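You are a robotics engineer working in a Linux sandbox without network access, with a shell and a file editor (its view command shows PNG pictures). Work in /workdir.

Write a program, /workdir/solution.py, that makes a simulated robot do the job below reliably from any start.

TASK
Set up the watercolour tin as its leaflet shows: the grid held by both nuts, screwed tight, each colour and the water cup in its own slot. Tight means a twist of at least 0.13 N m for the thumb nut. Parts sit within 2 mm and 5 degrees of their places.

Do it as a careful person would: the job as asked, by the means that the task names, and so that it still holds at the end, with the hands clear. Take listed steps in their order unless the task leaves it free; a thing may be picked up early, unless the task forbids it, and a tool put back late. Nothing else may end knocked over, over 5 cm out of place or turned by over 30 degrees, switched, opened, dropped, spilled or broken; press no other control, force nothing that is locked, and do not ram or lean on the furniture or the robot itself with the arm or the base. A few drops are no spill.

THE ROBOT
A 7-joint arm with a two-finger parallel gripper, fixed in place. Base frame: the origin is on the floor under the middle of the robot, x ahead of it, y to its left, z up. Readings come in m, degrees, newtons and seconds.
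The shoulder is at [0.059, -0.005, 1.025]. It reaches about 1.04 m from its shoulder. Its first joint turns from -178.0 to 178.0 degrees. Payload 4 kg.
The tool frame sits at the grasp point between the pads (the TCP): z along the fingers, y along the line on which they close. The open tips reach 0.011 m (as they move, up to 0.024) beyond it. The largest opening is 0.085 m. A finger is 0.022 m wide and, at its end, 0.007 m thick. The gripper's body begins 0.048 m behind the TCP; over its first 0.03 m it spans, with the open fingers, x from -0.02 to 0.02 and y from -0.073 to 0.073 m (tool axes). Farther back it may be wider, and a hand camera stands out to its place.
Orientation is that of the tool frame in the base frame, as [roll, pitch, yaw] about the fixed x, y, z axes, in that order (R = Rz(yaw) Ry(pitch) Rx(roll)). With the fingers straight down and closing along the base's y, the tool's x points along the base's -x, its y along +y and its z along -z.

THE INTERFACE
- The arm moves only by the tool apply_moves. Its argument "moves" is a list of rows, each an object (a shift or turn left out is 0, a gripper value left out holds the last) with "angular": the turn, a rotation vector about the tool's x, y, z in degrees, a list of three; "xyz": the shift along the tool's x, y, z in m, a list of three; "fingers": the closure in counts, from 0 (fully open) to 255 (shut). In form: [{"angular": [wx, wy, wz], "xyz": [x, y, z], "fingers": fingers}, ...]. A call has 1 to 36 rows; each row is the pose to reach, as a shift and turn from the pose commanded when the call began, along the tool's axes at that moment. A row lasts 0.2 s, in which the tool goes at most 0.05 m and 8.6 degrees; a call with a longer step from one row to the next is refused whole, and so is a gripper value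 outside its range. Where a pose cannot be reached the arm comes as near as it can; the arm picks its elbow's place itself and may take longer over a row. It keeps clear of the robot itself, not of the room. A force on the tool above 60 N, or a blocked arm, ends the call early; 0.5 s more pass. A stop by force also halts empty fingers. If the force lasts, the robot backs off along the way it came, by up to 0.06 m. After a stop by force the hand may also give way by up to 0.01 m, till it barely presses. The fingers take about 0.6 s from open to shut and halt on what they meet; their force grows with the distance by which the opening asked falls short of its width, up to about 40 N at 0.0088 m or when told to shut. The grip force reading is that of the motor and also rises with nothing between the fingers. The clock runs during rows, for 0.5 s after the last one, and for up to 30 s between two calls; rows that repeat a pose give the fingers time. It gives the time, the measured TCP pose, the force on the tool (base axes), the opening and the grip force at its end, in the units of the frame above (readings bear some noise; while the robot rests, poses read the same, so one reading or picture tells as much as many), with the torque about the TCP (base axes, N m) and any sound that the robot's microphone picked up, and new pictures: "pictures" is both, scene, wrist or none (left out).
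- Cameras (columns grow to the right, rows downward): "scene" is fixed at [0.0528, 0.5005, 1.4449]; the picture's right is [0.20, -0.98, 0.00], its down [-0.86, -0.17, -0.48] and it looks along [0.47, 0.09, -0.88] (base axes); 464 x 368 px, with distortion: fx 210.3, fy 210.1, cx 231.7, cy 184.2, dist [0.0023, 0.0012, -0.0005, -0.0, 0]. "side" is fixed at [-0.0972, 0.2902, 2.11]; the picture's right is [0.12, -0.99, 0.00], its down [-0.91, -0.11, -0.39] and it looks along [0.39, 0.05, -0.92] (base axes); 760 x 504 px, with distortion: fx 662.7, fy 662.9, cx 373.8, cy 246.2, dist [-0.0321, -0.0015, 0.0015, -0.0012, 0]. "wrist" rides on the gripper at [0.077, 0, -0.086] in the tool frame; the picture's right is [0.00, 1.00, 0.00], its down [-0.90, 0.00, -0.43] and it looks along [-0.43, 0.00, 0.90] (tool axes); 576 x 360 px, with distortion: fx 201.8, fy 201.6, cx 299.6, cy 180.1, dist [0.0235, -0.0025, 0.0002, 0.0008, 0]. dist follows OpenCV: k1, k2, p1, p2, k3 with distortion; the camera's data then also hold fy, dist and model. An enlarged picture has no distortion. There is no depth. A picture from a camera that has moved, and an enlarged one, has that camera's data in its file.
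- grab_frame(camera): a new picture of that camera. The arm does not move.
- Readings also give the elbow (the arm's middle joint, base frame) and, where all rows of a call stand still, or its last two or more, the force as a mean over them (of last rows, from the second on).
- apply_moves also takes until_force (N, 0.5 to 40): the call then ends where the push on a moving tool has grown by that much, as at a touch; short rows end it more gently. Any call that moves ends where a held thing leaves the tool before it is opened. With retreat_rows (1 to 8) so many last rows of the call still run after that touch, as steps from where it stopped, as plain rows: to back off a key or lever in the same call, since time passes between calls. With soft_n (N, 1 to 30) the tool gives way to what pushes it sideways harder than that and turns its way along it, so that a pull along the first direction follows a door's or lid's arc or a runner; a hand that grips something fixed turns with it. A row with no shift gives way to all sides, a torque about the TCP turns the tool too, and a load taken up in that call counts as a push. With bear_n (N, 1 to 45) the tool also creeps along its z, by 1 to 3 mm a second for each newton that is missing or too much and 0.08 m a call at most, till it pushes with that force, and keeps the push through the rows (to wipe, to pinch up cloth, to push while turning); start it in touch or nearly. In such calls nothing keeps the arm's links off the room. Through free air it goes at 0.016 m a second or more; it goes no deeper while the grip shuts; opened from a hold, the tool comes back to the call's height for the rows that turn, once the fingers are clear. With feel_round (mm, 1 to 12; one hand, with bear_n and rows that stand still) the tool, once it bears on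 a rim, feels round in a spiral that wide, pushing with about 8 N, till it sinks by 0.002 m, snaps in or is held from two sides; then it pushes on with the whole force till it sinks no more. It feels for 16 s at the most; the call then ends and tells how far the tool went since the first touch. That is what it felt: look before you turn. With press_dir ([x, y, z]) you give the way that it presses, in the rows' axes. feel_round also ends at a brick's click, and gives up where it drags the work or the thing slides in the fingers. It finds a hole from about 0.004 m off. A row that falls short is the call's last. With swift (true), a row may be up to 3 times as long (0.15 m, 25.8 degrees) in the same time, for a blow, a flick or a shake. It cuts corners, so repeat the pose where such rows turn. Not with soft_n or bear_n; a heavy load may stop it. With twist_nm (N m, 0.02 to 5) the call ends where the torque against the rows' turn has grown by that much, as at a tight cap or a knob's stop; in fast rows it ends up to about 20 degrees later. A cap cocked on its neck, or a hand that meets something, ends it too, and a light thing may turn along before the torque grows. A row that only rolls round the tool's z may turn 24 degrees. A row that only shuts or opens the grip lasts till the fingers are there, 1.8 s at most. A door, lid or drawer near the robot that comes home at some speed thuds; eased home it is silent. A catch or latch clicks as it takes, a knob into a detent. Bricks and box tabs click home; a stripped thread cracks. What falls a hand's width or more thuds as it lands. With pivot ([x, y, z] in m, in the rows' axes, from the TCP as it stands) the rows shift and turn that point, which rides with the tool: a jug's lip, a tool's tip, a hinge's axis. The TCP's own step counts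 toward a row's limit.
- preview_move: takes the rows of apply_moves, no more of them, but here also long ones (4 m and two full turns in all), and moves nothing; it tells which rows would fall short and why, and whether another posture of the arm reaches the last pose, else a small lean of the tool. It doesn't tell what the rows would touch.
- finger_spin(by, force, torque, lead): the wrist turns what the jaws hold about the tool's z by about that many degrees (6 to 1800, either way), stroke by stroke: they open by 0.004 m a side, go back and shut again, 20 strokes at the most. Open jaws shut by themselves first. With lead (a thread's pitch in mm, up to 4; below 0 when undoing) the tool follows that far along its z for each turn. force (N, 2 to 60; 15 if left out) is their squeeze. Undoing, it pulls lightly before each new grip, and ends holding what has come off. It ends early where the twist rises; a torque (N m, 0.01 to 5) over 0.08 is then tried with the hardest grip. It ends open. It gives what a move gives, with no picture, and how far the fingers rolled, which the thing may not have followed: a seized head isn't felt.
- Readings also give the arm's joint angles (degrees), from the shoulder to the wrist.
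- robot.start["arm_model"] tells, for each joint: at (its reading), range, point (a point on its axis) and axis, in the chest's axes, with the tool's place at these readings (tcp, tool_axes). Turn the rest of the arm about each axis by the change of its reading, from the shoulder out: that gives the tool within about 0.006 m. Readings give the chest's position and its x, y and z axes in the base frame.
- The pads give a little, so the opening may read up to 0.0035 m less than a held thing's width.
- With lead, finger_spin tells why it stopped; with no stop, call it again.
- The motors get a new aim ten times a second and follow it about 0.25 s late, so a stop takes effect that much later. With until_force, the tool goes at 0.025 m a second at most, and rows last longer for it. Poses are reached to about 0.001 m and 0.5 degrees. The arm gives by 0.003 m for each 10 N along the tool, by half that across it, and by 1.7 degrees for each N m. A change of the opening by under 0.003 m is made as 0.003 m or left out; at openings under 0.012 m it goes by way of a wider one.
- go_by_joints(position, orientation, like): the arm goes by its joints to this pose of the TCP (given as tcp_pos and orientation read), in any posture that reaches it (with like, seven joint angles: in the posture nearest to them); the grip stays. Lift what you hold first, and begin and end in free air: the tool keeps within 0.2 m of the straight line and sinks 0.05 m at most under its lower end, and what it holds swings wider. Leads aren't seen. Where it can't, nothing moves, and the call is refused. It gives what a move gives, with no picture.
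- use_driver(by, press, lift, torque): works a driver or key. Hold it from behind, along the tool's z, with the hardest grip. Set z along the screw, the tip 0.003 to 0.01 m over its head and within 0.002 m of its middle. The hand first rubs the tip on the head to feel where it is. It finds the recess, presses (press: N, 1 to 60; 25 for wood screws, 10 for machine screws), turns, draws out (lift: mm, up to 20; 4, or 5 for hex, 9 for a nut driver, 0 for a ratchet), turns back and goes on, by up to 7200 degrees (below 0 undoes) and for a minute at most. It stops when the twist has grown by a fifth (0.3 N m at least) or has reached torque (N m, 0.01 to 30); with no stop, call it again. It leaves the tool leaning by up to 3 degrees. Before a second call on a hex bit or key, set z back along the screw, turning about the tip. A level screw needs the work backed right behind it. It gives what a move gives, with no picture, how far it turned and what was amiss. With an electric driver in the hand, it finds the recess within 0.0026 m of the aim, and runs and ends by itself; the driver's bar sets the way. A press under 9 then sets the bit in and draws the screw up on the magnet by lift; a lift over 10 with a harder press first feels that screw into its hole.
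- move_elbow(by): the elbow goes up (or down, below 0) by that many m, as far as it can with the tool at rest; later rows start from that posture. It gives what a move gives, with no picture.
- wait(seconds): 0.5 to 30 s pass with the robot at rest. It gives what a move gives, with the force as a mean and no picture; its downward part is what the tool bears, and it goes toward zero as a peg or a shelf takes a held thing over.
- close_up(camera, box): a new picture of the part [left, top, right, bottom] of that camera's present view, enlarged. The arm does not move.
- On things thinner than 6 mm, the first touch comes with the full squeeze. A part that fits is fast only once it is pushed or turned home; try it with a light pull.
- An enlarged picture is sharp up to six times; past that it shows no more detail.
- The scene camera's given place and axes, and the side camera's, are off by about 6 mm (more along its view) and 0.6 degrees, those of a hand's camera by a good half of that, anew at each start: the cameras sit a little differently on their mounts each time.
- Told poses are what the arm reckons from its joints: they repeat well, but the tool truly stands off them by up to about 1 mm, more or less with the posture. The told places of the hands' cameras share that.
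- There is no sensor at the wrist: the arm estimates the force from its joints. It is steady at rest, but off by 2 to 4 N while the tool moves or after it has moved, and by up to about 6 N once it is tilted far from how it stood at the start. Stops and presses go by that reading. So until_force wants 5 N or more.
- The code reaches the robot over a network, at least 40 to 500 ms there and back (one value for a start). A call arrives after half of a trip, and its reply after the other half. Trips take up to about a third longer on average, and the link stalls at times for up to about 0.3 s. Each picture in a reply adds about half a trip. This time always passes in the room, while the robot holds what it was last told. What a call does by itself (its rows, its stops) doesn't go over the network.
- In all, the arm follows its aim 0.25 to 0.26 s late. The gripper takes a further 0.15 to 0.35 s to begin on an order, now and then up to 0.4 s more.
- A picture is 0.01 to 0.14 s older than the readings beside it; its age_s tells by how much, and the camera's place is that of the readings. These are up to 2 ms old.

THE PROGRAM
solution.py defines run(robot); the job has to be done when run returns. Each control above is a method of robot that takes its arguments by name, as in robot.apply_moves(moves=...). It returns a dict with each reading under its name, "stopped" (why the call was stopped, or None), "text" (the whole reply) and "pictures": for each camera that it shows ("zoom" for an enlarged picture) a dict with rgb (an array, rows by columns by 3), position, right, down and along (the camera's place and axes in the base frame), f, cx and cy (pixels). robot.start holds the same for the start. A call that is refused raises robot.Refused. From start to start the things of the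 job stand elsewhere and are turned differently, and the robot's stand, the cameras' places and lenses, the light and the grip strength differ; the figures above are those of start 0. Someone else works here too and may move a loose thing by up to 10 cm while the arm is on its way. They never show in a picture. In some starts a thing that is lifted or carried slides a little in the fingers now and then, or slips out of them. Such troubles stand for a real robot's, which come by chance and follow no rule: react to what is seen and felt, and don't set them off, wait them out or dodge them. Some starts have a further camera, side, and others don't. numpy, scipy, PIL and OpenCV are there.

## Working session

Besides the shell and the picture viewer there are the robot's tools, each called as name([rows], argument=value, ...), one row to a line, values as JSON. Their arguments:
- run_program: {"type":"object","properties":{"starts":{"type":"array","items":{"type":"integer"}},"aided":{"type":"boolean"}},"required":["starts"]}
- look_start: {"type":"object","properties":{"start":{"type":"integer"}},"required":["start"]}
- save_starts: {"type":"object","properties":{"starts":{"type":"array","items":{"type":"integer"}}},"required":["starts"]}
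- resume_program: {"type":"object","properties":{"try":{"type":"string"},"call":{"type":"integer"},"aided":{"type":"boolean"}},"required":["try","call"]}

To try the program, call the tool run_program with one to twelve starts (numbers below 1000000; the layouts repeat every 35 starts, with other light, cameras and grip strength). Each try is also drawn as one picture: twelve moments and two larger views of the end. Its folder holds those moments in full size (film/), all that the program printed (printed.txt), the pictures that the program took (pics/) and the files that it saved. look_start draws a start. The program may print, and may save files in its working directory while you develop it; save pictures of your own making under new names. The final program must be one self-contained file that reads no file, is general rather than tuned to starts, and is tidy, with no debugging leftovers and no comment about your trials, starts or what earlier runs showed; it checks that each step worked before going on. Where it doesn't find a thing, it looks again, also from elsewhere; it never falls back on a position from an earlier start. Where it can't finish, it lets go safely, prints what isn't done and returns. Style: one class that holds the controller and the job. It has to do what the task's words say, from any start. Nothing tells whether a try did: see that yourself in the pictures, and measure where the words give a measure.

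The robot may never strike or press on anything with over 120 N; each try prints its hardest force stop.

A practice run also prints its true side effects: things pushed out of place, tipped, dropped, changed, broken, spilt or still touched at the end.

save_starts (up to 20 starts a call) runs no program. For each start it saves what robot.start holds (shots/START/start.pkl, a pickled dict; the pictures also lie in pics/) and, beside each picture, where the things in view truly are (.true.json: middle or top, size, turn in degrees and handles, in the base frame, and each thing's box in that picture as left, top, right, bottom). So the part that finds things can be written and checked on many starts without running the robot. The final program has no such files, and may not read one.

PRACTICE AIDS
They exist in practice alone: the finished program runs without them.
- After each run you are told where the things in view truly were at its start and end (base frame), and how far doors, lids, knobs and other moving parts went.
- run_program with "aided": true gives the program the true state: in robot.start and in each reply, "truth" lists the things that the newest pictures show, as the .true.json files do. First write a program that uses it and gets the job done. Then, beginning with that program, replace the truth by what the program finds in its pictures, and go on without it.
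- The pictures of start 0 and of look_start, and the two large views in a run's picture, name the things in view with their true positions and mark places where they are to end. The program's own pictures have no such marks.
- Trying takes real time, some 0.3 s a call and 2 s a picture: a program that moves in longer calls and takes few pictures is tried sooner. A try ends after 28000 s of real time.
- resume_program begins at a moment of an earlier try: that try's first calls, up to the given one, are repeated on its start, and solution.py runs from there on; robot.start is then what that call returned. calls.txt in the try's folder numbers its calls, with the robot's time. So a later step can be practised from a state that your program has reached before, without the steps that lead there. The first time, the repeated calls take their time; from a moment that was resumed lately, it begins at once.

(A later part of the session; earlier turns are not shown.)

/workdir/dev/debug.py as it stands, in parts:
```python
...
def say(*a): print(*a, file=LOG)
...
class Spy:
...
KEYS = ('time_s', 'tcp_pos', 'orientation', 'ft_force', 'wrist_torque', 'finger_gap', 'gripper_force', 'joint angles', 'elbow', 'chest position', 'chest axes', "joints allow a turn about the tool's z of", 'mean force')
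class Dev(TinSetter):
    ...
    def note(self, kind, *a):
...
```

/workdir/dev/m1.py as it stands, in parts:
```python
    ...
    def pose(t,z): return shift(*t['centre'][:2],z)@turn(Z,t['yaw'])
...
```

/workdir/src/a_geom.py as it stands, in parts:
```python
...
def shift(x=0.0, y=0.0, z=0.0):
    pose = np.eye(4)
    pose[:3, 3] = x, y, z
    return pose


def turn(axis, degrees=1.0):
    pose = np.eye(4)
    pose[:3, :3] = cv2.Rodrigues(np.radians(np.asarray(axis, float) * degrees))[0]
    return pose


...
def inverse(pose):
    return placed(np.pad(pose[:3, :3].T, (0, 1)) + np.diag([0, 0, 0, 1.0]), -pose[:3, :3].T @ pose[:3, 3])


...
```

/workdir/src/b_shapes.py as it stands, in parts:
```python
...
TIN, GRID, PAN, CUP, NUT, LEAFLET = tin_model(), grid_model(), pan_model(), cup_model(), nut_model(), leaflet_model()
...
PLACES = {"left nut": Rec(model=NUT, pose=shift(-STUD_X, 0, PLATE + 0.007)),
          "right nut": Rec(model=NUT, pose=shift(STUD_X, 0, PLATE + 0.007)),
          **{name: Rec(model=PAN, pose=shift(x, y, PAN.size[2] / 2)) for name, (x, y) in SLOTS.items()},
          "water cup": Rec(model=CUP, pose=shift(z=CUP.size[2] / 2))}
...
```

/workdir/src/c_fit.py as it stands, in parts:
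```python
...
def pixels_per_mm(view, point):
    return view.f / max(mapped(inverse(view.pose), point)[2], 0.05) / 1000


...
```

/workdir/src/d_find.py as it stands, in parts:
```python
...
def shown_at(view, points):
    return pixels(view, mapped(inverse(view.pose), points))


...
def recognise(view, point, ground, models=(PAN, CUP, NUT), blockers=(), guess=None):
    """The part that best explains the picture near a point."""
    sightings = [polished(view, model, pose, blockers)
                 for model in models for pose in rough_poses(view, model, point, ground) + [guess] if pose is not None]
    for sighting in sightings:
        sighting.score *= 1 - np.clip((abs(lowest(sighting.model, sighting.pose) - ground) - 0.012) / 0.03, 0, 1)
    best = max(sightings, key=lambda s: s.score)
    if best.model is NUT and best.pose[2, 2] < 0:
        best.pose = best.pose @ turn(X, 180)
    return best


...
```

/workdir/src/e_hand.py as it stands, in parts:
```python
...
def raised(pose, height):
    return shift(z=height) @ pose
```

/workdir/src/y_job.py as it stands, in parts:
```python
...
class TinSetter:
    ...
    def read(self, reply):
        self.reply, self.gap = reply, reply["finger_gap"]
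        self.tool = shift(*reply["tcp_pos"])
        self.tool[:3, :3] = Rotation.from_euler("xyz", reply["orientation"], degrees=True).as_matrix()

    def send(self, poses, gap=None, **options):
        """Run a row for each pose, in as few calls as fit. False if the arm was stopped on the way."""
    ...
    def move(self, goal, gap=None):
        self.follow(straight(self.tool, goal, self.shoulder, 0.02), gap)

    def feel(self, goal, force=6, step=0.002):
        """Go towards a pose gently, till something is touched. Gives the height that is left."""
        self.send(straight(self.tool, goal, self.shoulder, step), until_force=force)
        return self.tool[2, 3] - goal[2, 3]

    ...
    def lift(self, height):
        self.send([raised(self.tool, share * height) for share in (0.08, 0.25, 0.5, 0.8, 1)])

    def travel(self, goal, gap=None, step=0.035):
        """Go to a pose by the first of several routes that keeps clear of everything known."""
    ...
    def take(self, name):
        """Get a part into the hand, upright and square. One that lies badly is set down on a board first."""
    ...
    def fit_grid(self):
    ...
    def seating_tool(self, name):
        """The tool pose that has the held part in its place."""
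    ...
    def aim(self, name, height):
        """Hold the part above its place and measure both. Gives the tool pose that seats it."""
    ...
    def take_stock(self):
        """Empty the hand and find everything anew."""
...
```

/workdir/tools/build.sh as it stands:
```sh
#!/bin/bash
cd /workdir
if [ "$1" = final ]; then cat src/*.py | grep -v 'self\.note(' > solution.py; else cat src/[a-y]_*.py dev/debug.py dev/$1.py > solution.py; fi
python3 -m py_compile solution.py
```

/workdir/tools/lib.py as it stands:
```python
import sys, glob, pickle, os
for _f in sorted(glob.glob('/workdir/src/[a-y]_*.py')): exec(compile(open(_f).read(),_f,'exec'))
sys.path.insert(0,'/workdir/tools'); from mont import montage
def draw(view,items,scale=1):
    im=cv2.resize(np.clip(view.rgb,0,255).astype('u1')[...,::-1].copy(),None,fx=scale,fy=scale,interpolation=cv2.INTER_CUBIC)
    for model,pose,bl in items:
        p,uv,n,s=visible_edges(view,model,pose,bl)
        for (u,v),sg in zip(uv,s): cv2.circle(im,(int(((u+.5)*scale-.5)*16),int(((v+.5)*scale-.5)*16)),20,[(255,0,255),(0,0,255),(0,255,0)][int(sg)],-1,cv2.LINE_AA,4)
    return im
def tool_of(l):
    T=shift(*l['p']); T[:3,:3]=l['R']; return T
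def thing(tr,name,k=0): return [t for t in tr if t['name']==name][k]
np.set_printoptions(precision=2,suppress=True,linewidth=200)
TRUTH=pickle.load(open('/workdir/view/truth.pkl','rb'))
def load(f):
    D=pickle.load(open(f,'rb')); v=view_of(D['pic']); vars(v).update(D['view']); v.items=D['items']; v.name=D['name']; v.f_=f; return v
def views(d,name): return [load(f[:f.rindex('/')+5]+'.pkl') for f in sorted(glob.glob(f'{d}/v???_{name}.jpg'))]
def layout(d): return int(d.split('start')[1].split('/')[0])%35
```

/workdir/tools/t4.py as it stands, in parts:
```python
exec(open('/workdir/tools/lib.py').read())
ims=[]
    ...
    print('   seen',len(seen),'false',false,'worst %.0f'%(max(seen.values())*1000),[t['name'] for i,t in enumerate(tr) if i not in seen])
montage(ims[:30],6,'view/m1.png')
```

run_program(starts=[28,63,98,8,43,78], aided=true)

```text
start 28: the program ran to its end; ended at 187 s after 87 calls; force stops 0; side effects: none; picture: runs/018_start28/film.png
truly, at the start (base frame, m): studio paint tin middle [0.475, 0.311, 0.749], turned -45.0 degrees; pan grid middle [0.265, 0.526, 0.76], turned -48.0 degrees; water cup middle [0.094, 0.658, 0.754], turned 110.0 degrees; yellow paint pan middle [0.87, 0.208, 0.748], turned -179.0 degrees; orange paint pan middle [0.376, 0.226, 0.748], turned -33.0 degrees; red paint pan middle [0.782, -0.01, 0.748], turned -7.0 degrees; pink paint pan middle [0.765, 0.122, 0.757], turned 79.0 degrees; purple paint pan middle [0.611, -0.091, 0.748], turned 137.0 degrees; blue paint pan middle [0.637, 0.07, 0.757], turned 106.0 degrees; teal paint pan middle [0.68, 0.306, 0.748], turned 60.0 degrees; green paint pan middle [0.56, 0.179, 0.751], turned 55.0 degrees; brown paint pan middle [0.736, 0.056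, 0.757], turned -53.0 degrees; black paint pan middle [0.571, 0.053, 0.757], turned -12.0 degrees; thumb nut middle [0.118, 0.463, 0.75], turned -45.0 degrees; thumb nut middle [0.254, 0.293, 0.747], turned -130.0 degrees; pan board middle [0.659, 0.085, 0.744], turned -45.0 degrees
truly, at the end (base frame, m): studio paint tin middle [0.475, 0.311, 0.749], turned -45.0 degrees; pan grid middle [0.475, 0.312, 0.755], turned -45.0 degrees; water cup middle [0.094, 0.658, 0.754], turned 110.0 degrees; yellow paint pan middle [0.87, 0.208, 0.748], turned -179.0 degrees; orange paint pan middle [0.376, 0.226, 0.748], turned -33.0 degrees; red paint pan middle [0.782, -0.01, 0.748], turned -7.0 degrees; pink paint pan middle [0.765, 0.122, 0.757], turned 79.0 degrees; purple paint pan middle [0.611, -0.091, 0.748], turned 137.0 degrees; blue paint pan middle [0.637, 0.07, 0.757], turned 106.0 degrees; teal paint pan middle [0.68, 0.306, 0.748], turned 60.0 degrees; green paint pan middle [0.56, 0.179, 0.751], turned 55.0 degrees; brown paint pan middle [0.736, 0.056, 0.757], turned -53.0 degrees; black paint pan middle [0.571, 0.053, 0.757], turned -12.0 degrees; thumb nut middle [0.409, 0.339, 0.754], turned -51.0 degrees; thumb nut middle [0.254, 0.293, 0.747], turned -130.0 degrees; grid board middle [0.235, 0.505, 0.744], turned -48.0 degrees
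the left nut is not on its stud

start 63: the program ran to its end; ended at 856 s after 150 calls; force stops 0; side effects: none; picture: runs/018_start63/film.png
truly, at the start (base frame, m): studio paint tin middle [0.475, 0.311, 0.749], turned -45.0 degrees; pan grid middle [0.265, 0.526, 0.76], turned -48.0 degrees; water cup middle [0.094, 0.658, 0.754], turned 110.0 degrees; yellow paint pan middle [0.87, 0.208, 0.748], turned -179.0 degrees; orange paint pan middle [0.376, 0.226, 0.748], turned -33.0 degrees; red paint pan middle [0.782, -0.01, 0.748], turned -7.0 degrees; pink paint pan middle [0.765, 0.122, 0.757], turned 79.0 degrees; purple paint pan middle [0.611, -0.091, 0.748], turned 137.0 degrees; blue paint pan middle [0.637, 0.07, 0.757], turned 106.0 degrees; teal paint pan middle [0.68, 0.306, 0.748], turned 60.0 degrees; green paint pan middle [0.56, 0.179, 0.751], turned 55.0 degrees; brown paint pan middle [0.736, 0.056, 0.757], turned -53.0 degrees; black paint pan middle [0.571, 0.053, 0.757], turned -12.0 degrees; thumb nut middle [0.118, 0.463, 0.75], turned -45.0 degrees; thumb nut middle [0.254, 0.293, 0.747], turned -130.0 degrees; grid board middle [0.24, 0.504, 0.744], turned -48.0 degrees
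truly, at the end (base frame, m): studio paint tin middle [0.474, 0.311, 0.749], turned -45.0 degrees; pan grid middle [0.474, 0.311, 0.755], turned -45.0 degrees; water cup middle [0.094, 0.658, 0.754], turned 110.0 degrees; yellow paint pan middle [0.87, 0.208, 0.748], turned -179.0 degrees; orange paint pan middle [0.376, 0.226, 0.748], turned -33.0 degrees; red paint pan middle [0.782, -0.01, 0.748], turned -7.0 degrees; pink paint pan middle [0.765, 0.122, 0.757], turned 79.0 degrees; purple paint pan middle [0.611, -0.091, 0.748], turned 137.0 degrees; blue paint pan middle [0.637, 0.07, 0.757], turned 106.0 degrees; teal paint pan middle [0.68, 0.306, 0.748], turned 60.0 degrees; green paint pan middle [0.56, 0.179, 0.751], turned 55.0 degrees; brown paint pan middle [0.736, 0.056, 0.757], turned -53.0 degrees; black paint pan middle [0.571, 0.053, 0.757], turned -12.0 degrees; thumb nut middle [0.398, 0.387, 0.757], turned -62.0 degrees; thumb nut middle [0.254, 0.293, 0.747], turned -130.0 degrees; grid board middle [0.241, 0.505, 0.744], turned -48.0 degrees
the left nut does not get tight

start 98: the program crashed; ended at 86 s after 46 calls; force stops 0; side effects: none; picture: runs/018_start98/film.png
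truly, at the start (base frame, m): studio paint tin middle [0.475, 0.311, 0.749], turned -45.0 degrees; pan grid middle [0.265, 0.526, 0.76], turned -48.0 degrees; water cup middle [0.094, 0.658, 0.754], turned 110.0 degrees; yellow paint pan middle [0.87, 0.208, 0.748], turned -179.0 degrees; orange paint pan middle [0.376, 0.226, 0.748], turned -33.0 degrees; red paint pan middle [0.782, -0.01, 0.748], turned -7.0 degrees; pink paint pan middle [0.765, 0.122, 0.757], turned 79.0 degrees; purple paint pan middle [0.611, -0.091, 0.748], turned 137.0 degrees; blue paint pan middle [0.637, 0.07, 0.757], turned 106.0 degrees; teal paint pan middle [0.68, 0.306, 0.748], turned 60.0 degrees; green paint pan middle [0.56, 0.179, 0.751], turned 55.0 degrees; brown paint pan middle [0.736, 0.056, 0.757], turned -53.0 degrees; black paint pan middle [0.571, 0.053, 0.757], turned -12.0 degrees; thumb nut middle [0.118, 0.463, 0.75], turned -45.0 degrees; thumb nut middle [0.254, 0.293, 0.747], turned -130.0 degrees; pan board middle [0.659, 0.085, 0.744], turned -45.0 degrees
truly, at the end (base frame, m): studio paint tin middle [0.475, 0.311, 0.749], turned -45.0 degrees; pan grid middle [0.382, 0.408, 0.767], turned -46.0 degrees; water cup middle [0.094, 0.658, 0.754], turned 110.0 degrees; yellow paint pan middle [0.87, 0.208, 0.748], turned -179.0 degrees; orange paint pan middle [0.376, 0.226, 0.748], turned -33.0 degrees; red paint pan middle [0.782, -0.01, 0.748], turned -7.0 degrees; pink paint pan middle [0.765, 0.122, 0.757], turned 79.0 degrees; purple paint pan middle [0.611, -0.091, 0.748], turned 137.0 degrees; blue paint pan middle [0.637, 0.07, 0.757], turned 106.0 degrees; teal paint pan middle [0.68, 0.306, 0.748], turned 60.0 degrees; green paint pan middle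 [0.56, 0.179, 0.751], turned 55.0 degrees; brown paint pan middle [0.736, 0.056, 0.757], turned -53.0 degrees; black paint pan middle [0.571, 0.053, 0.757], turned -12.0 degrees; thumb nut middle [0.118, 0.463, 0.75], turned -45.0 degrees; thumb nut middle [0.254, 0.293, 0.747], turned -130.0 degrees; grid board middle [0.24, 0.504, 0.744], turned -48.0 degrees
Traceback (most recent call last):
  File "solution.py", line 1626, in run
    j = Exp(Spy(robot)); j.take_stock(); j.tell(); j.fit_grid(); j.done.add('grid')
                                                   ~~~~~~~~~~^^
  File "solution.py", line 1336, in fit_grid
    self.travel(self.grid_tool(0.045), step=0.025)
    ~~~~~~~~~~~^^^^^^^^^^^^^^^^^^^^^^^^^^^^^^^^^^^
  File "solution.py", line 965, in travel
    self.follow(max(routes, key=lambda route: route[0])[1], gap)
    ~~~~~~~~~~~^^^^^^^^^^^^^^^^^^^^^^^^^^^^^^^^^^^^^^^^^^^^^^^^^
  File "solution.py", line 934, in follow
    self.send(path + path[-1:] * 2, gap)
    ~~~~~~~~~^^^^^^^^^^^^^^^^^^^^^^^^^^^
  File "solution.py", line 927, in send
    raise Trouble(f"the {name} slipped out of the fingers")
<run_path>.Trouble: the grid slipped out of the fingers

start 8: the program ran to its end; ended at 837 s after 138 calls; force stops 0; side effects: none; picture: runs/018_start8/film.png
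truly, at the start (base frame, m): studio paint tin middle [0.404, 0.453, 0.749], turned -45.0 degrees; pan grid middle [0.183, 0.682, 0.76], turned -41.0 degrees; water cup middle [0.059, 0.592, 0.759], turned 33.0 degrees; yellow paint pan middle [0.285, 0.378, 0.748], turned -45.0 degrees; orange paint pan middle [0.683, 0.368, 0.751], turned -101.0 degrees; red paint pan middle [0.33, 0.297, 0.748], turned 116.0 degrees; pink paint pan middle [0.594, 0.293, 0.757], turned -114.0 degrees; purple paint pan middle [0.363, 0.224, 0.748], turned -142.0 degrees; blue paint pan middle [0.5, 0.121, 0.755], turned -91.0 degrees; teal paint pan middle [0.52, 0.261, 0.757], turned -65.0 degrees; green paint pan middle [0.75, 0.166, 0.748], turned 166.0 degrees; brown paint pan middle [0.665, 0.204, 0.757], turned -55.0 degrees; black paint pan middle [0.767, 0.254, 0.755], turned -99.0 degrees; thumb nut middle [0.16, 0.506, 0.75], turned -35.0 degrees; thumb nut middle [0.255, 0.41, 0.747], turned 34.0 degrees; pan board middle [0.589, 0.236, 0.744], turned -47.0 degrees
truly, at the end (base frame, m): studio paint tin middle [0.404, 0.45, 0.749], turned -44.0 degrees; pan grid middle [0.404, 0.449, 0.755], turned -44.0 degrees; water cup middle [0.061, 0.589, 0.759], turned 25.0 degrees; yellow paint pan middle [0.285, 0.378, 0.748], turned -45.0 degrees; orange paint pan middle [0.683, 0.368, 0.751], turned -101.0 degrees; red paint pan middle [0.33, 0.297, 0.748], turned 116.0 degrees; pink paint pan middle [0.594, 0.293, 0.757], turned -114.0 degrees; purple paint pan middle [0.363, 0.224, 0.748], turned -142.0 degrees; blue paint pan middle [0.5, 0.121, 0.755], turned -91.0 degrees; teal paint pan middle [0.52, 0.261, 0.757], turned -65.0 degrees; green paint pan middle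 [0.75, 0.166, 0.748], turned 166.0 degrees; brown paint pan middle [0.665, 0.204, 0.757], turned -55.0 degrees; black paint pan middle [0.767, 0.254, 0.755], turned -99.0 degrees; thumb nut middle [0.325, 0.525, 0.757], turned 33.0 degrees; thumb nut middle [0.255, 0.41, 0.747], turned 34.0 degrees; grid board middle [0.166, 0.655, 0.744], turned -41.0 degrees
the left nut does not get tight

start 43: the program ran to its end; ended at 810 s after 137 calls; force stops 0; side effects: none; picture: runs/018_start43/film.png
truly, at the start (base frame, m): studio paint tin middle [0.404, 0.453, 0.749], turned -45.0 degrees; pan grid middle [0.183, 0.682, 0.76], turned -41.0 degrees; water cup middle [0.059, 0.592, 0.759], turned 33.0 degrees; yellow paint pan middle [0.285, 0.378, 0.748], turned -45.0 degrees; orange paint pan middle [0.683, 0.368, 0.751], turned -101.0 degrees; red paint pan middle [0.33, 0.297, 0.748], turned 116.0 degrees; pink paint pan middle [0.594, 0.293, 0.757], turned -114.0 degrees; purple paint pan middle [0.363, 0.224, 0.748], turned -142.0 degrees; blue paint pan middle [0.5, 0.121, 0.755], turned -91.0 degrees; teal paint pan middle [0.52, 0.261, 0.757], turned -65.0 degrees; green paint pan middle [0.75, 0.166, 0.748], turned 166.0 degrees; brown paint pan middle [0.665, 0.204, 0.757], turned -55.0 degrees; black paint pan middle [0.767, 0.254, 0.755], turned -99.0 degrees; thumb nut middle [0.16, 0.506, 0.75], turned -35.0 degrees; thumb nut middle [0.255, 0.41, 0.747], turned 34.0 degrees; pan board middle [0.589, 0.236, 0.744], turned -47.0 degrees
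truly, at the end (base frame, m): studio paint tin middle [0.402, 0.452, 0.749], turned -44.0 degrees; pan grid middle [0.403, 0.451, 0.755], turned -44.0 degrees; water cup middle [0.06, 0.591, 0.759], turned 29.0 degrees; yellow paint pan middle [0.285, 0.378, 0.748], turned -45.0 degrees; orange paint pan middle [0.683, 0.368, 0.751], turned -101.0 degrees; red paint pan middle [0.33, 0.297, 0.748], turned 116.0 degrees; pink paint pan middle [0.594, 0.293, 0.757], turned -114.0 degrees; purple paint pan middle [0.363, 0.224, 0.748], turned -142.0 degrees; blue paint pan middle [0.5, 0.121, 0.755], turned -91.0 degrees; teal paint pan middle [0.52, 0.261, 0.757], turned -65.0 degrees; green paint pan middle [0.75, 0.166, 0.748], turned 166.0 degrees; brown paint pan middle [0.665, 0.204, 0.757], turned -55.0 degrees; black paint pan middle [0.767, 0.254, 0.755], turned -99.0 degrees; thumb nut middle [0.325, 0.526, 0.757], turned 32.0 degrees; thumb nut middle [0.255, 0.41, 0.747], turned 34.0 degrees; grid board middle [0.164, 0.656, 0.744], turned -41.0 degrees
the left nut does not get tight

start 78: the program ran to its end; ended at 112 s after 64 calls; force stops 0; side effects: none; picture: runs/018_start78/film.png
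truly, at the start (base frame, m): studio paint tin middle [0.404, 0.453, 0.749], turned -45.0 degrees; pan grid middle [0.183, 0.682, 0.76], turned -41.0 degrees; water cup middle [0.059, 0.592, 0.759], turned 33.0 degrees; yellow paint pan middle [0.285, 0.378, 0.748], turned -45.0 degrees; orange paint pan middle [0.683, 0.368, 0.751], turned -101.0 degrees; red paint pan middle [0.33, 0.297, 0.748], turned 116.0 degrees; pink paint pan middle [0.594, 0.293, 0.757], turned -114.0 degrees; purple paint pan middle [0.363, 0.224, 0.748], turned -142.0 degrees; blue paint pan middle [0.5, 0.121, 0.755], turned -91.0 degrees; teal paint pan middle [0.52, 0.261, 0.757], turned -65.0 degrees; green paint pan middle [0.75, 0.166, 0.748], turned 166.0 degrees; brown paint pan middle [0.665, 0.204, 0.757], turned -55.0 degrees; black paint pan middle [0.767, 0.254, 0.755], turned -99.0 degrees; thumb nut middle [0.16, 0.506, 0.75], turned -35.0 degrees; thumb nut middle [0.255, 0.41, 0.747], turned 34.0 degrees; pan board middle [0.589, 0.236, 0.744], turned -47.0 degrees
truly, at the end (base frame, m): studio paint tin middle [0.404, 0.453, 0.749], turned -45.0 degrees; pan grid middle [0.404, 0.453, 0.755], turned -45.0 degrees; water cup middle [0.059, 0.592, 0.759], turned 33.0 degrees; yellow paint pan middle [0.285, 0.378, 0.748], turned -45.0 degrees; orange paint pan middle [0.683, 0.368, 0.751], turned -101.0 degrees; red paint pan middle [0.33, 0.297, 0.748], turned 116.0 degrees; pink paint pan middle [0.594, 0.293, 0.757], turned -114.0 degrees; purple paint pan middle [0.363, 0.224, 0.748], turned -142.0 degrees; blue paint pan middle [0.5, 0.121, 0.755], turned -91.0 degrees; teal paint pan middle [0.52, 0.261, 0.757], turned -65.0 degrees; green paint pan middle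 [0.75, 0.166, 0.748], turned 166.0 degrees; brown paint pan middle [0.665, 0.204, 0.757], turned -55.0 degrees; black paint pan middle [0.767, 0.254, 0.755], turned -99.0 degrees; thumb nut middle [0.155, 0.509, 0.75], turned 138.0 degrees; thumb nut middle [0.255, 0.41, 0.747], turned 34.0 degrees; grid board middle [0.162, 0.657, 0.744], turned -41.0 degrees
the nut slipped out of the fingers
```

```bash
cd /workdir && for k in 28 63 8 43 78; do echo == $k; grep "TRUTH\|spin\|placed\|pinch nut\|set_down" runs/018_start$k/log.txt | cut -c1-170 | head -14; grep -B1 -m1 "spin" runs/018_start$k/log.txt | head -1; done
```

```text
== 28
TRUTH [([0.118, 0.463, 0.75], 90, -45.0), ([0.254, 0.293, 0.747], 0, -130.0)]
63 124s pinch nut transfer cost 110 open 0.036 gap 0.0203 f 23 lean/roll [-18.  18.   0.] -37.0 err [ 0.16 -0.83  0.62 -0.09 -0.3   0.03]
69 137s set_down nut tilt 10 low 751.7
74 149s pinch nut final cost 0 open 0.036 gap 0.0203 f 23 lean/roll [-0. -0.  0.] -7.0 err [-0.08  0.12  0.29 -0.36 -0.02 -0.23]
81 180s spin ['fingers rolled: 200.0', 'strokes: 2', 'stopped: the grip shut on nothing'] the grip shut on nothing
TRUTH [([0.409, 0.339, 0.754], 90, -51.0), ([0.254, 0.293, 0.747], 0, -130.0)]
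86 186s placed left nut score 0.03 [-0.14  0.14 -0.58  0.71  0.32  0.  ] v037
TRUTH [([0.409, 0.339, 0.754], 90, -51.0), ([0.254, 0.293, 0.747], 0, -130.0)]
80 158s error [ 0.28 -0.25  6.91  0.16  0.26 12.59] F [0.0, 1.0, 1.6] stopped
== 63
TRUTH [([0.118, 0.463, 0.75], 90, -45.0), ([0.254, 0.293, 0.747], 0, -130.0)]
63 120s pinch nut transfer cost 109 open 0.036 gap 0.0205 f 12 lean/roll [-17.  18.   0.] -40.0 err [ 0.43 -0.15  0.68  0.2  -0.1   0.  ]
69 134s set_down nut tilt 9 low 751.3
74 146s pinch nut final cost 0 open 0.036 gap 0.0205 f 12 lean/roll [0. 1. 0.] -2.0 err [0.37 0.4  0.52 0.15 0.38 0.  ]
81 204s spin ['fingers rolled: 720.0', 'strokes: 5'] None
TRUTH [([0.398, 0.388, 0.757], 180, -67.0), ([0.254, 0.293, 0.747], 0, -130.0)]
87 213s placed left nut score 0.90 [-0.04  0.12 -0.34 -0.83  0.03 -0.01] v037
90 281s spin ['fingers rolled: 1030.0', 'strokes: 6'] None
95 294s placed left nut score 0.94 [ 0.36  0.53 -0.22 -0.87  0.16  0.12] v039
98 362s spin ['fingers rolled: 1030.0', 'strokes: 6'] None
103 374s placed left nut score 0.93 [-0.06  0.05 -0.5  -1.09 -0.03  0.05] v041
106 442s spin ['fingers rolled: 1030.0', 'strokes: 6'] None
111 455s placed left nut score 0.92 [ 1.07 -0.05 -0.38 -0.8   0.34  0.07] v043
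114 522s spin ['fingers rolled: 1030.0', 'strokes: 6'] None
80 155s error [-0.03  0.17  2.01 -0.28 -0.34 10.61] F [1.6, -1.8, 1.2] 
== 8
TRUTH [([0.16, 0.506, 0.75], 90, -35.0), ([0.255, 0.41, 0.747], 0, 34.0)]
60 134s pinch nut transfer cost 110 open 0.036 gap 0.0205 f 18 lean/roll [-21.  14.   0.] -23.0 err [ 0.01 -0.18 -0.61  0.4   0.1   0.22]
66 148s set_down nut tilt 10 low 750.9
71 160s pinch nut final cost 0 open 0.036 gap 0.0205 f 18 lean/roll [-0.  1.  0.] -2.0 err [ 0.3  -0.45 -0.19  0.06  0.07  0.17]
78 228s spin ['fingers rolled: 720.0', 'strokes: 6'] None
TRUTH [([0.329, 0.527, 0.757], 180, 22.0), ([0.255, 0.41, 0.747], 0, 34.0)]
83 234s placed left nut score 0.94 [-0.53 -0.04  0.14  0.57  0.88  0.05] v035
86 301s spin ['fingers rolled: 890.0', 'strokes: 6'] None
90 310s placed left nut score 0.95 [-0.97 -0.75 -0.12  0.3   0.76 -0.05] v037
93 376s spin ['fingers rolled: 890.0', 'strokes: 6'] None
97 386s placed left nut score 0.94 [-1.02 -0.48  0.16  0.29  0.64 -0.28] v039
100 452s spin ['fingers rolled: 890.0', 'strokes: 6'] None
104 461s placed left nut score 0.95 [-0.89  0.54 -0.21  0.1   1.22  0.01] v041
107 527s spin ['fingers rolled: 890.0', 'strokes: 6'] None
77 170s error [-0.51 -0.4   1.66 -0.07 -1.22 16.46] F [-2.8, 2.6, 1.6] 
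== 43
TRUTH [([0.16, 0.506, 0.75], 90, -35.0), ([0.255, 0.41, 0.747], 0, 34.0)]
59 122s pinch nut transfer cost 110 open 0.036 gap 0.0203 f 18 lean/roll [-21.  14.   0.] -24.0 err [ 0.12 -0.62  0.3  -0.05  0.2   0.11]
65 134s set_down nut tilt 10 low 751.3
70 146s pinch nut final cost 0 open 0.036 gap 0.0203 f 18 lean/roll [-1. -0.  0.] -1.0 err [ 0.27  0.01 -0.07 -0.03  0.36  0.16]
77 214s spin ['fingers rolled: 720.0', 'strokes: 6'] None
TRUTH [([0.328, 0.529, 0.757], 180, 22.0), ([0.255, 0.41, 0.747], 0, 34.0)]
82 219s placed left nut score 0.94 [-1.41 -0.36 -0.18 -0.91 -0.37 -0.62] v035
85 285s spin ['fingers rolled: 890.0', 'strokes: 6'] None
89 294s placed left nut score 0.89 [-1.09 -1.31 -0.29 -0.73 -0.56  0.46] v037
92 359s spin ['fingers rolled: 890.0', 'strokes: 6'] None
96 368s placed left nut score 0.90 [-1.34 -0.9   0.24 -0.6  -0.12 -1.17] v039
99 433s spin ['fingers rolled: 890.0', 'strokes: 6'] None
103 442s placed left nut score 0.88 [-1.29 -1.25 -0.17 -0.89 -0.63  0.68] v041
106 506s spin ['fingers rolled: 890.0', 'strokes: 6'] None
76 155s error [ 0.09 -0.06  7.45 -0.07 -0.06 13.99] F [-0.2, -0.4, -0.1] stopped
== 78
TRUTH [([0.16, 0.506, 0.75], 90, -35.0), ([0.255, 0.41, 0.747], 0, 34.0)]
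61 107s pinch nut transfer cost 109 open 0.036 gap 0.0204 f 21 lean/roll [-21.  14.   0.] -23.0 err [ 0.03 -0.57 -0.31 -0.28  0.1   0.26]
TRUTH [([0.155, 0.509, 0.75], 90, 138.0), ([0.255, 0.41, 0.747], 0, 34.0)]
```

```bash
cd /workdir && cat > tools/nutfaces.py <<'E'
exec(open('/workdir/tools/lib.py').read())
print([ (k,t['tilt']) for k in TRUTH for t in TRUTH[k] if 'nut' in t['name'] and t['tilt']>2])
def crop(f,label):
    v=load(f[:f.rindex('/')+5]+'.pkl'); pose=v.items[0][1]
    c=shown_at(v,pose[:3,3]); s=pixels_per_mm(v,pose[:3,3]); z=13/s
    im=cv2.warpAffine(np.ascontiguousarray(v.pic['rgb'][...,::-1]),np.c_[z*np.eye(2),200-c*z],(400,400),flags=cv2.INTER_CUBIC)
    im=(255*(im/255.)**0.6).astype('u1')
    cv2.putText(im,label+' %.1f'%s,(5,18),0,0.6,(0,0,255),2); return im
L=[]
for d,lab in (('018_start63','down'),('018_start8','down'),('018_start43','down'),('018_start28','?')):
    o=sorted(glob.glob(f'runs/{d}/v*_observe.jpg')); h=[x for x in sorted(glob.glob(f'runs/{d}/v*_hold.jpg')) if x>o[-1]]
    L.append(np.vstack([crop(o[-2],d[4:]+' lying'),crop(o[-1],lab),crop(h[0],lab)]))
o='runs/017_start28/'
L.append(np.vstack([crop(o+'v067_observe.jpg','28 a'),crop(o+'v056_observe.jpg','up'),crop(o+'v057_hold.jpg','up')]))
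cv2.imwrite('view/m1.png',np.hstack(L))
E
python3 tools/nutfaces.py
```

```text
[(8, 90), (17, 90), (20, 38), (28, 90)]Traceback (most recent call last):
  File "/workdir/tools/nutfaces.py", line 12, in <module>
    L.append(np.vstack([crop(o[-2],d[4:]+' lying'),crop(o[-1],lab),crop(h[0],lab)]))
                        ~~~~^^^^^^^^^^^^^^^^^^^^^^
  File "/workdir/tools/nutfaces.py", line 6, in crop
    im=cv2.warpAffine(np.ascontiguousarray(v.pic['rgb'][...,::-1]),np.c_[z*np.eye(2),200-c*z],(400,400),flags=cv2.INTER_CUBIC)
                                           ^^^^^
AttributeError: 'types.SimpleNamespace' object has no attribute 'pic'
```

View /workdir/view/m1.png

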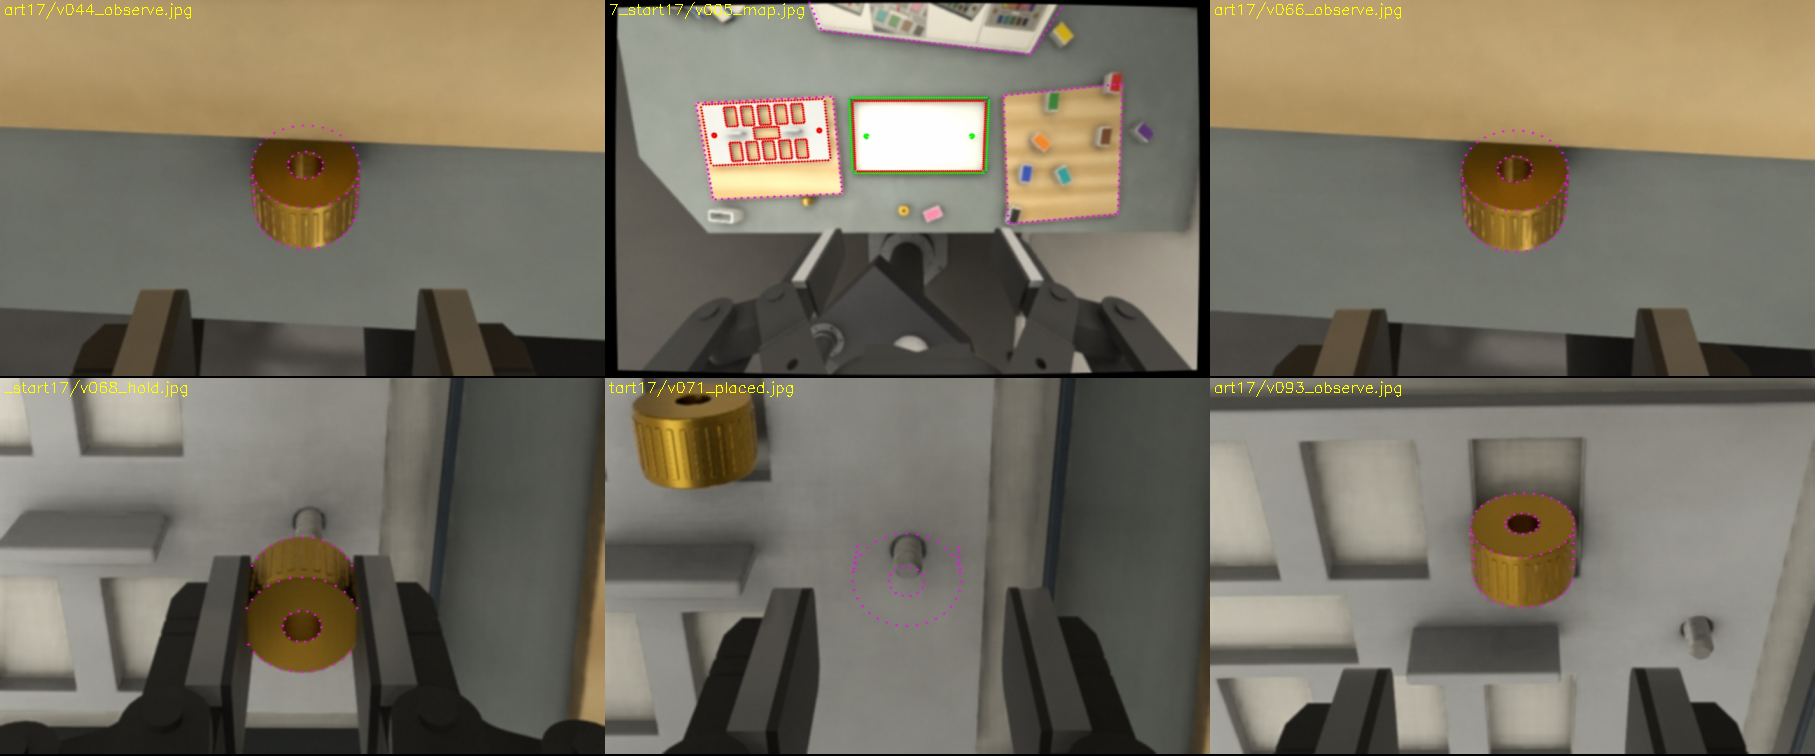

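```bash
cd /workdir && sed -i "s/v.name=D\['name'\];/v.name=D['name']; v.pic=D['pic'];/" tools/lib.py && python3 tools/nutfaces.py
```

```text
[(8, 90), (17, 90), (20, 38), (28, 90)]
```

View /workdir/view/m1.png

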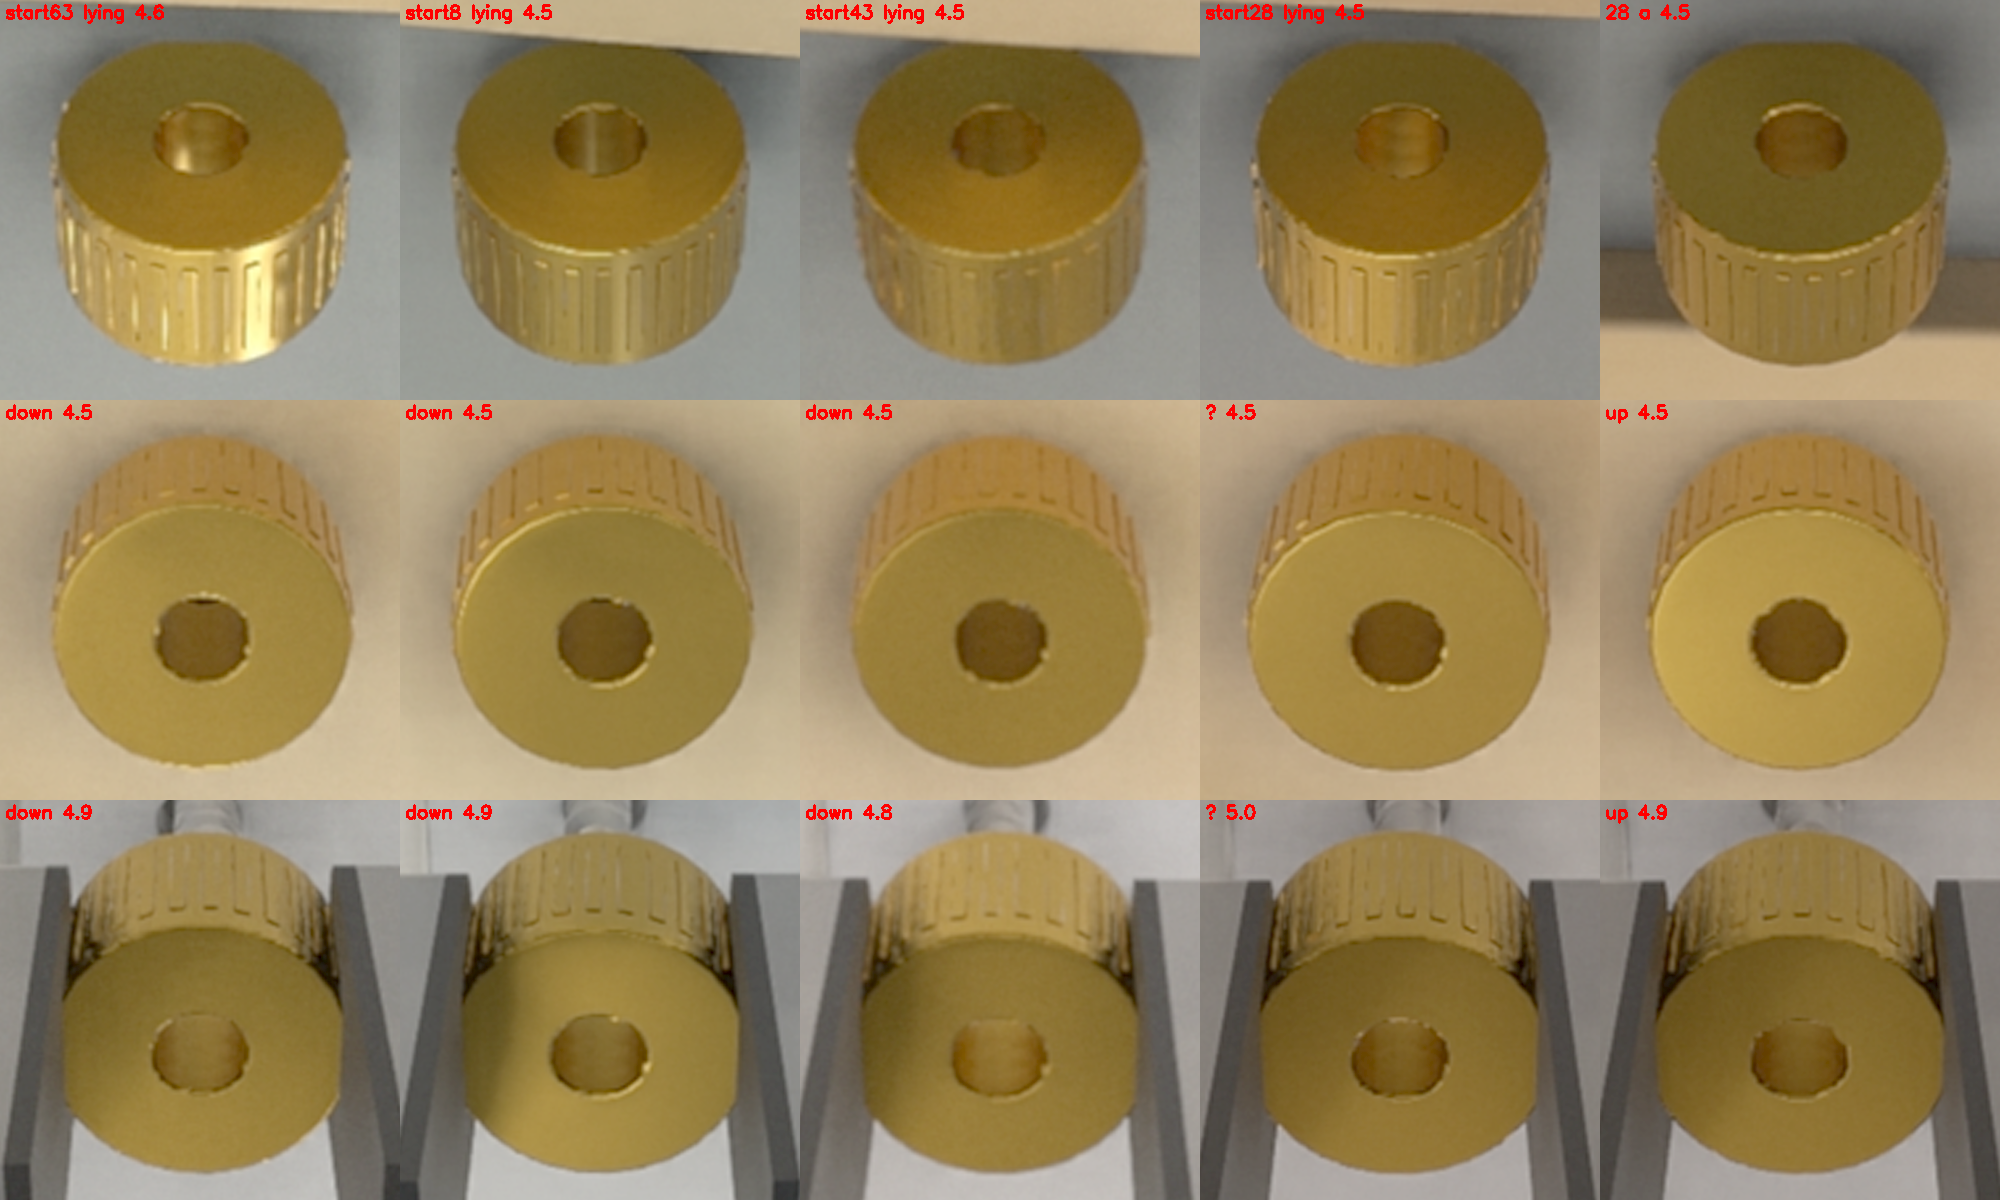

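```bash
cd /workdir && python3 - <<'E'
import re
p='src/d_find.py'; s=open(p).read()
s=s.replace("""    if best.model is NUT and best.pose[2, 2] < 0:
""","""    if best.model is NUT and best.pose[:3, 2] @ (Z if guess is None else guess[:3, 2]) < 0:
""")
open(p,'w').write(s)
E
cat > dev/m4.py <<'E'
class Exp(Dev):
    def sight(self, view, point, ground, models=(PAN, CUP, NUT), guess=None):
        s = super().sight(view, point, ground, models, guess)
        if s.model is NUT and abs(s.pose[2, 2]) < 0.6 and guess is None:
            if s.pose[:3, 2] @ self.tin[:3, 1] < 0: s.pose = s.pose @ turn(X, 180)
        return s
    def choose(self, name):
        if not getattr(self, 'mine', None):
            self.mine = True
            self.parts = [p for p in self.parts if p.model is not NUT or abs(p.pose[2, 2]) < 0.6] if any(p.model is NUT and abs(p.pose[2, 2]) < 0.6 for p in self.parts) else self.parts
        return super().choose(name)
    def tell(self):
        tr = self.robot.grab_frame(camera='wrist').get('truth') or []
        say('TRUTH', [(t['centre'], t['tilt'], t['yaw']) for t in tr if 'nut' in t['name'] or 'studio' in t['name']])
    def text(self): return [l for l in self.reply['text'].split('\n') if l.split(':')[0] not in KEYS]
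def run(robot):
    j = Exp(Spy(robot)); name = 'left nut'
    try:
        j.take_stock(); j.fit_grid(); j.done.add('grid')
        j.take(name); j.travel(raised(j.seating_tool(name), 0.045)); j.tell()
        for off in ((0, 0), (0.001, 0), (0, 0.001), (-0.0015, 0), (0, -0.0025), (0, 0)):
            goal = j.aim(name, 0.024); place = j.grid @ PLACES[name].pose
            goal = j.grid @ shift(*off) @ inverse(j.grid) @ goal
            say('OFF', off)
            j.move(raised(goal, 0.009)); j.feel(raised(goal, 0.002)); j.note('error', place)
            j.send([j.tool] * 3, bear_n=6); j.note('error', place)
            if j.tool[2, 3] - goal[2, 3] > 0.003:
                j.send([j.tool] * 3, bear_n=8, feel_round=2); j.note('error', place); say(j.text())
            j.lift(0.015); j.tell()
        goal = j.aim(name, 0.024); j.move(raised(goal, 0.009)); j.feel(raised(goal, 0.002)); j.note('error', place)
        j.held = None
        j.read(j.robot.finger_spin(by=400, force=15, torque=0.22, lead=1.0)); say(j.text(), j.gap, j.tool[2, 3] - goal[2, 3]); j.tell()
        j.read(j.robot.finger_spin(by=-1800, force=15, lead=-1.0)); say(j.text(), j.gap, j.tool[2, 3] - goal[2, 3]); j.tell()
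        j.lift(0.03); j.tell()
    except Trouble as t: print(t)
E
tools/build.sh m4
```

```text
(no output)
```

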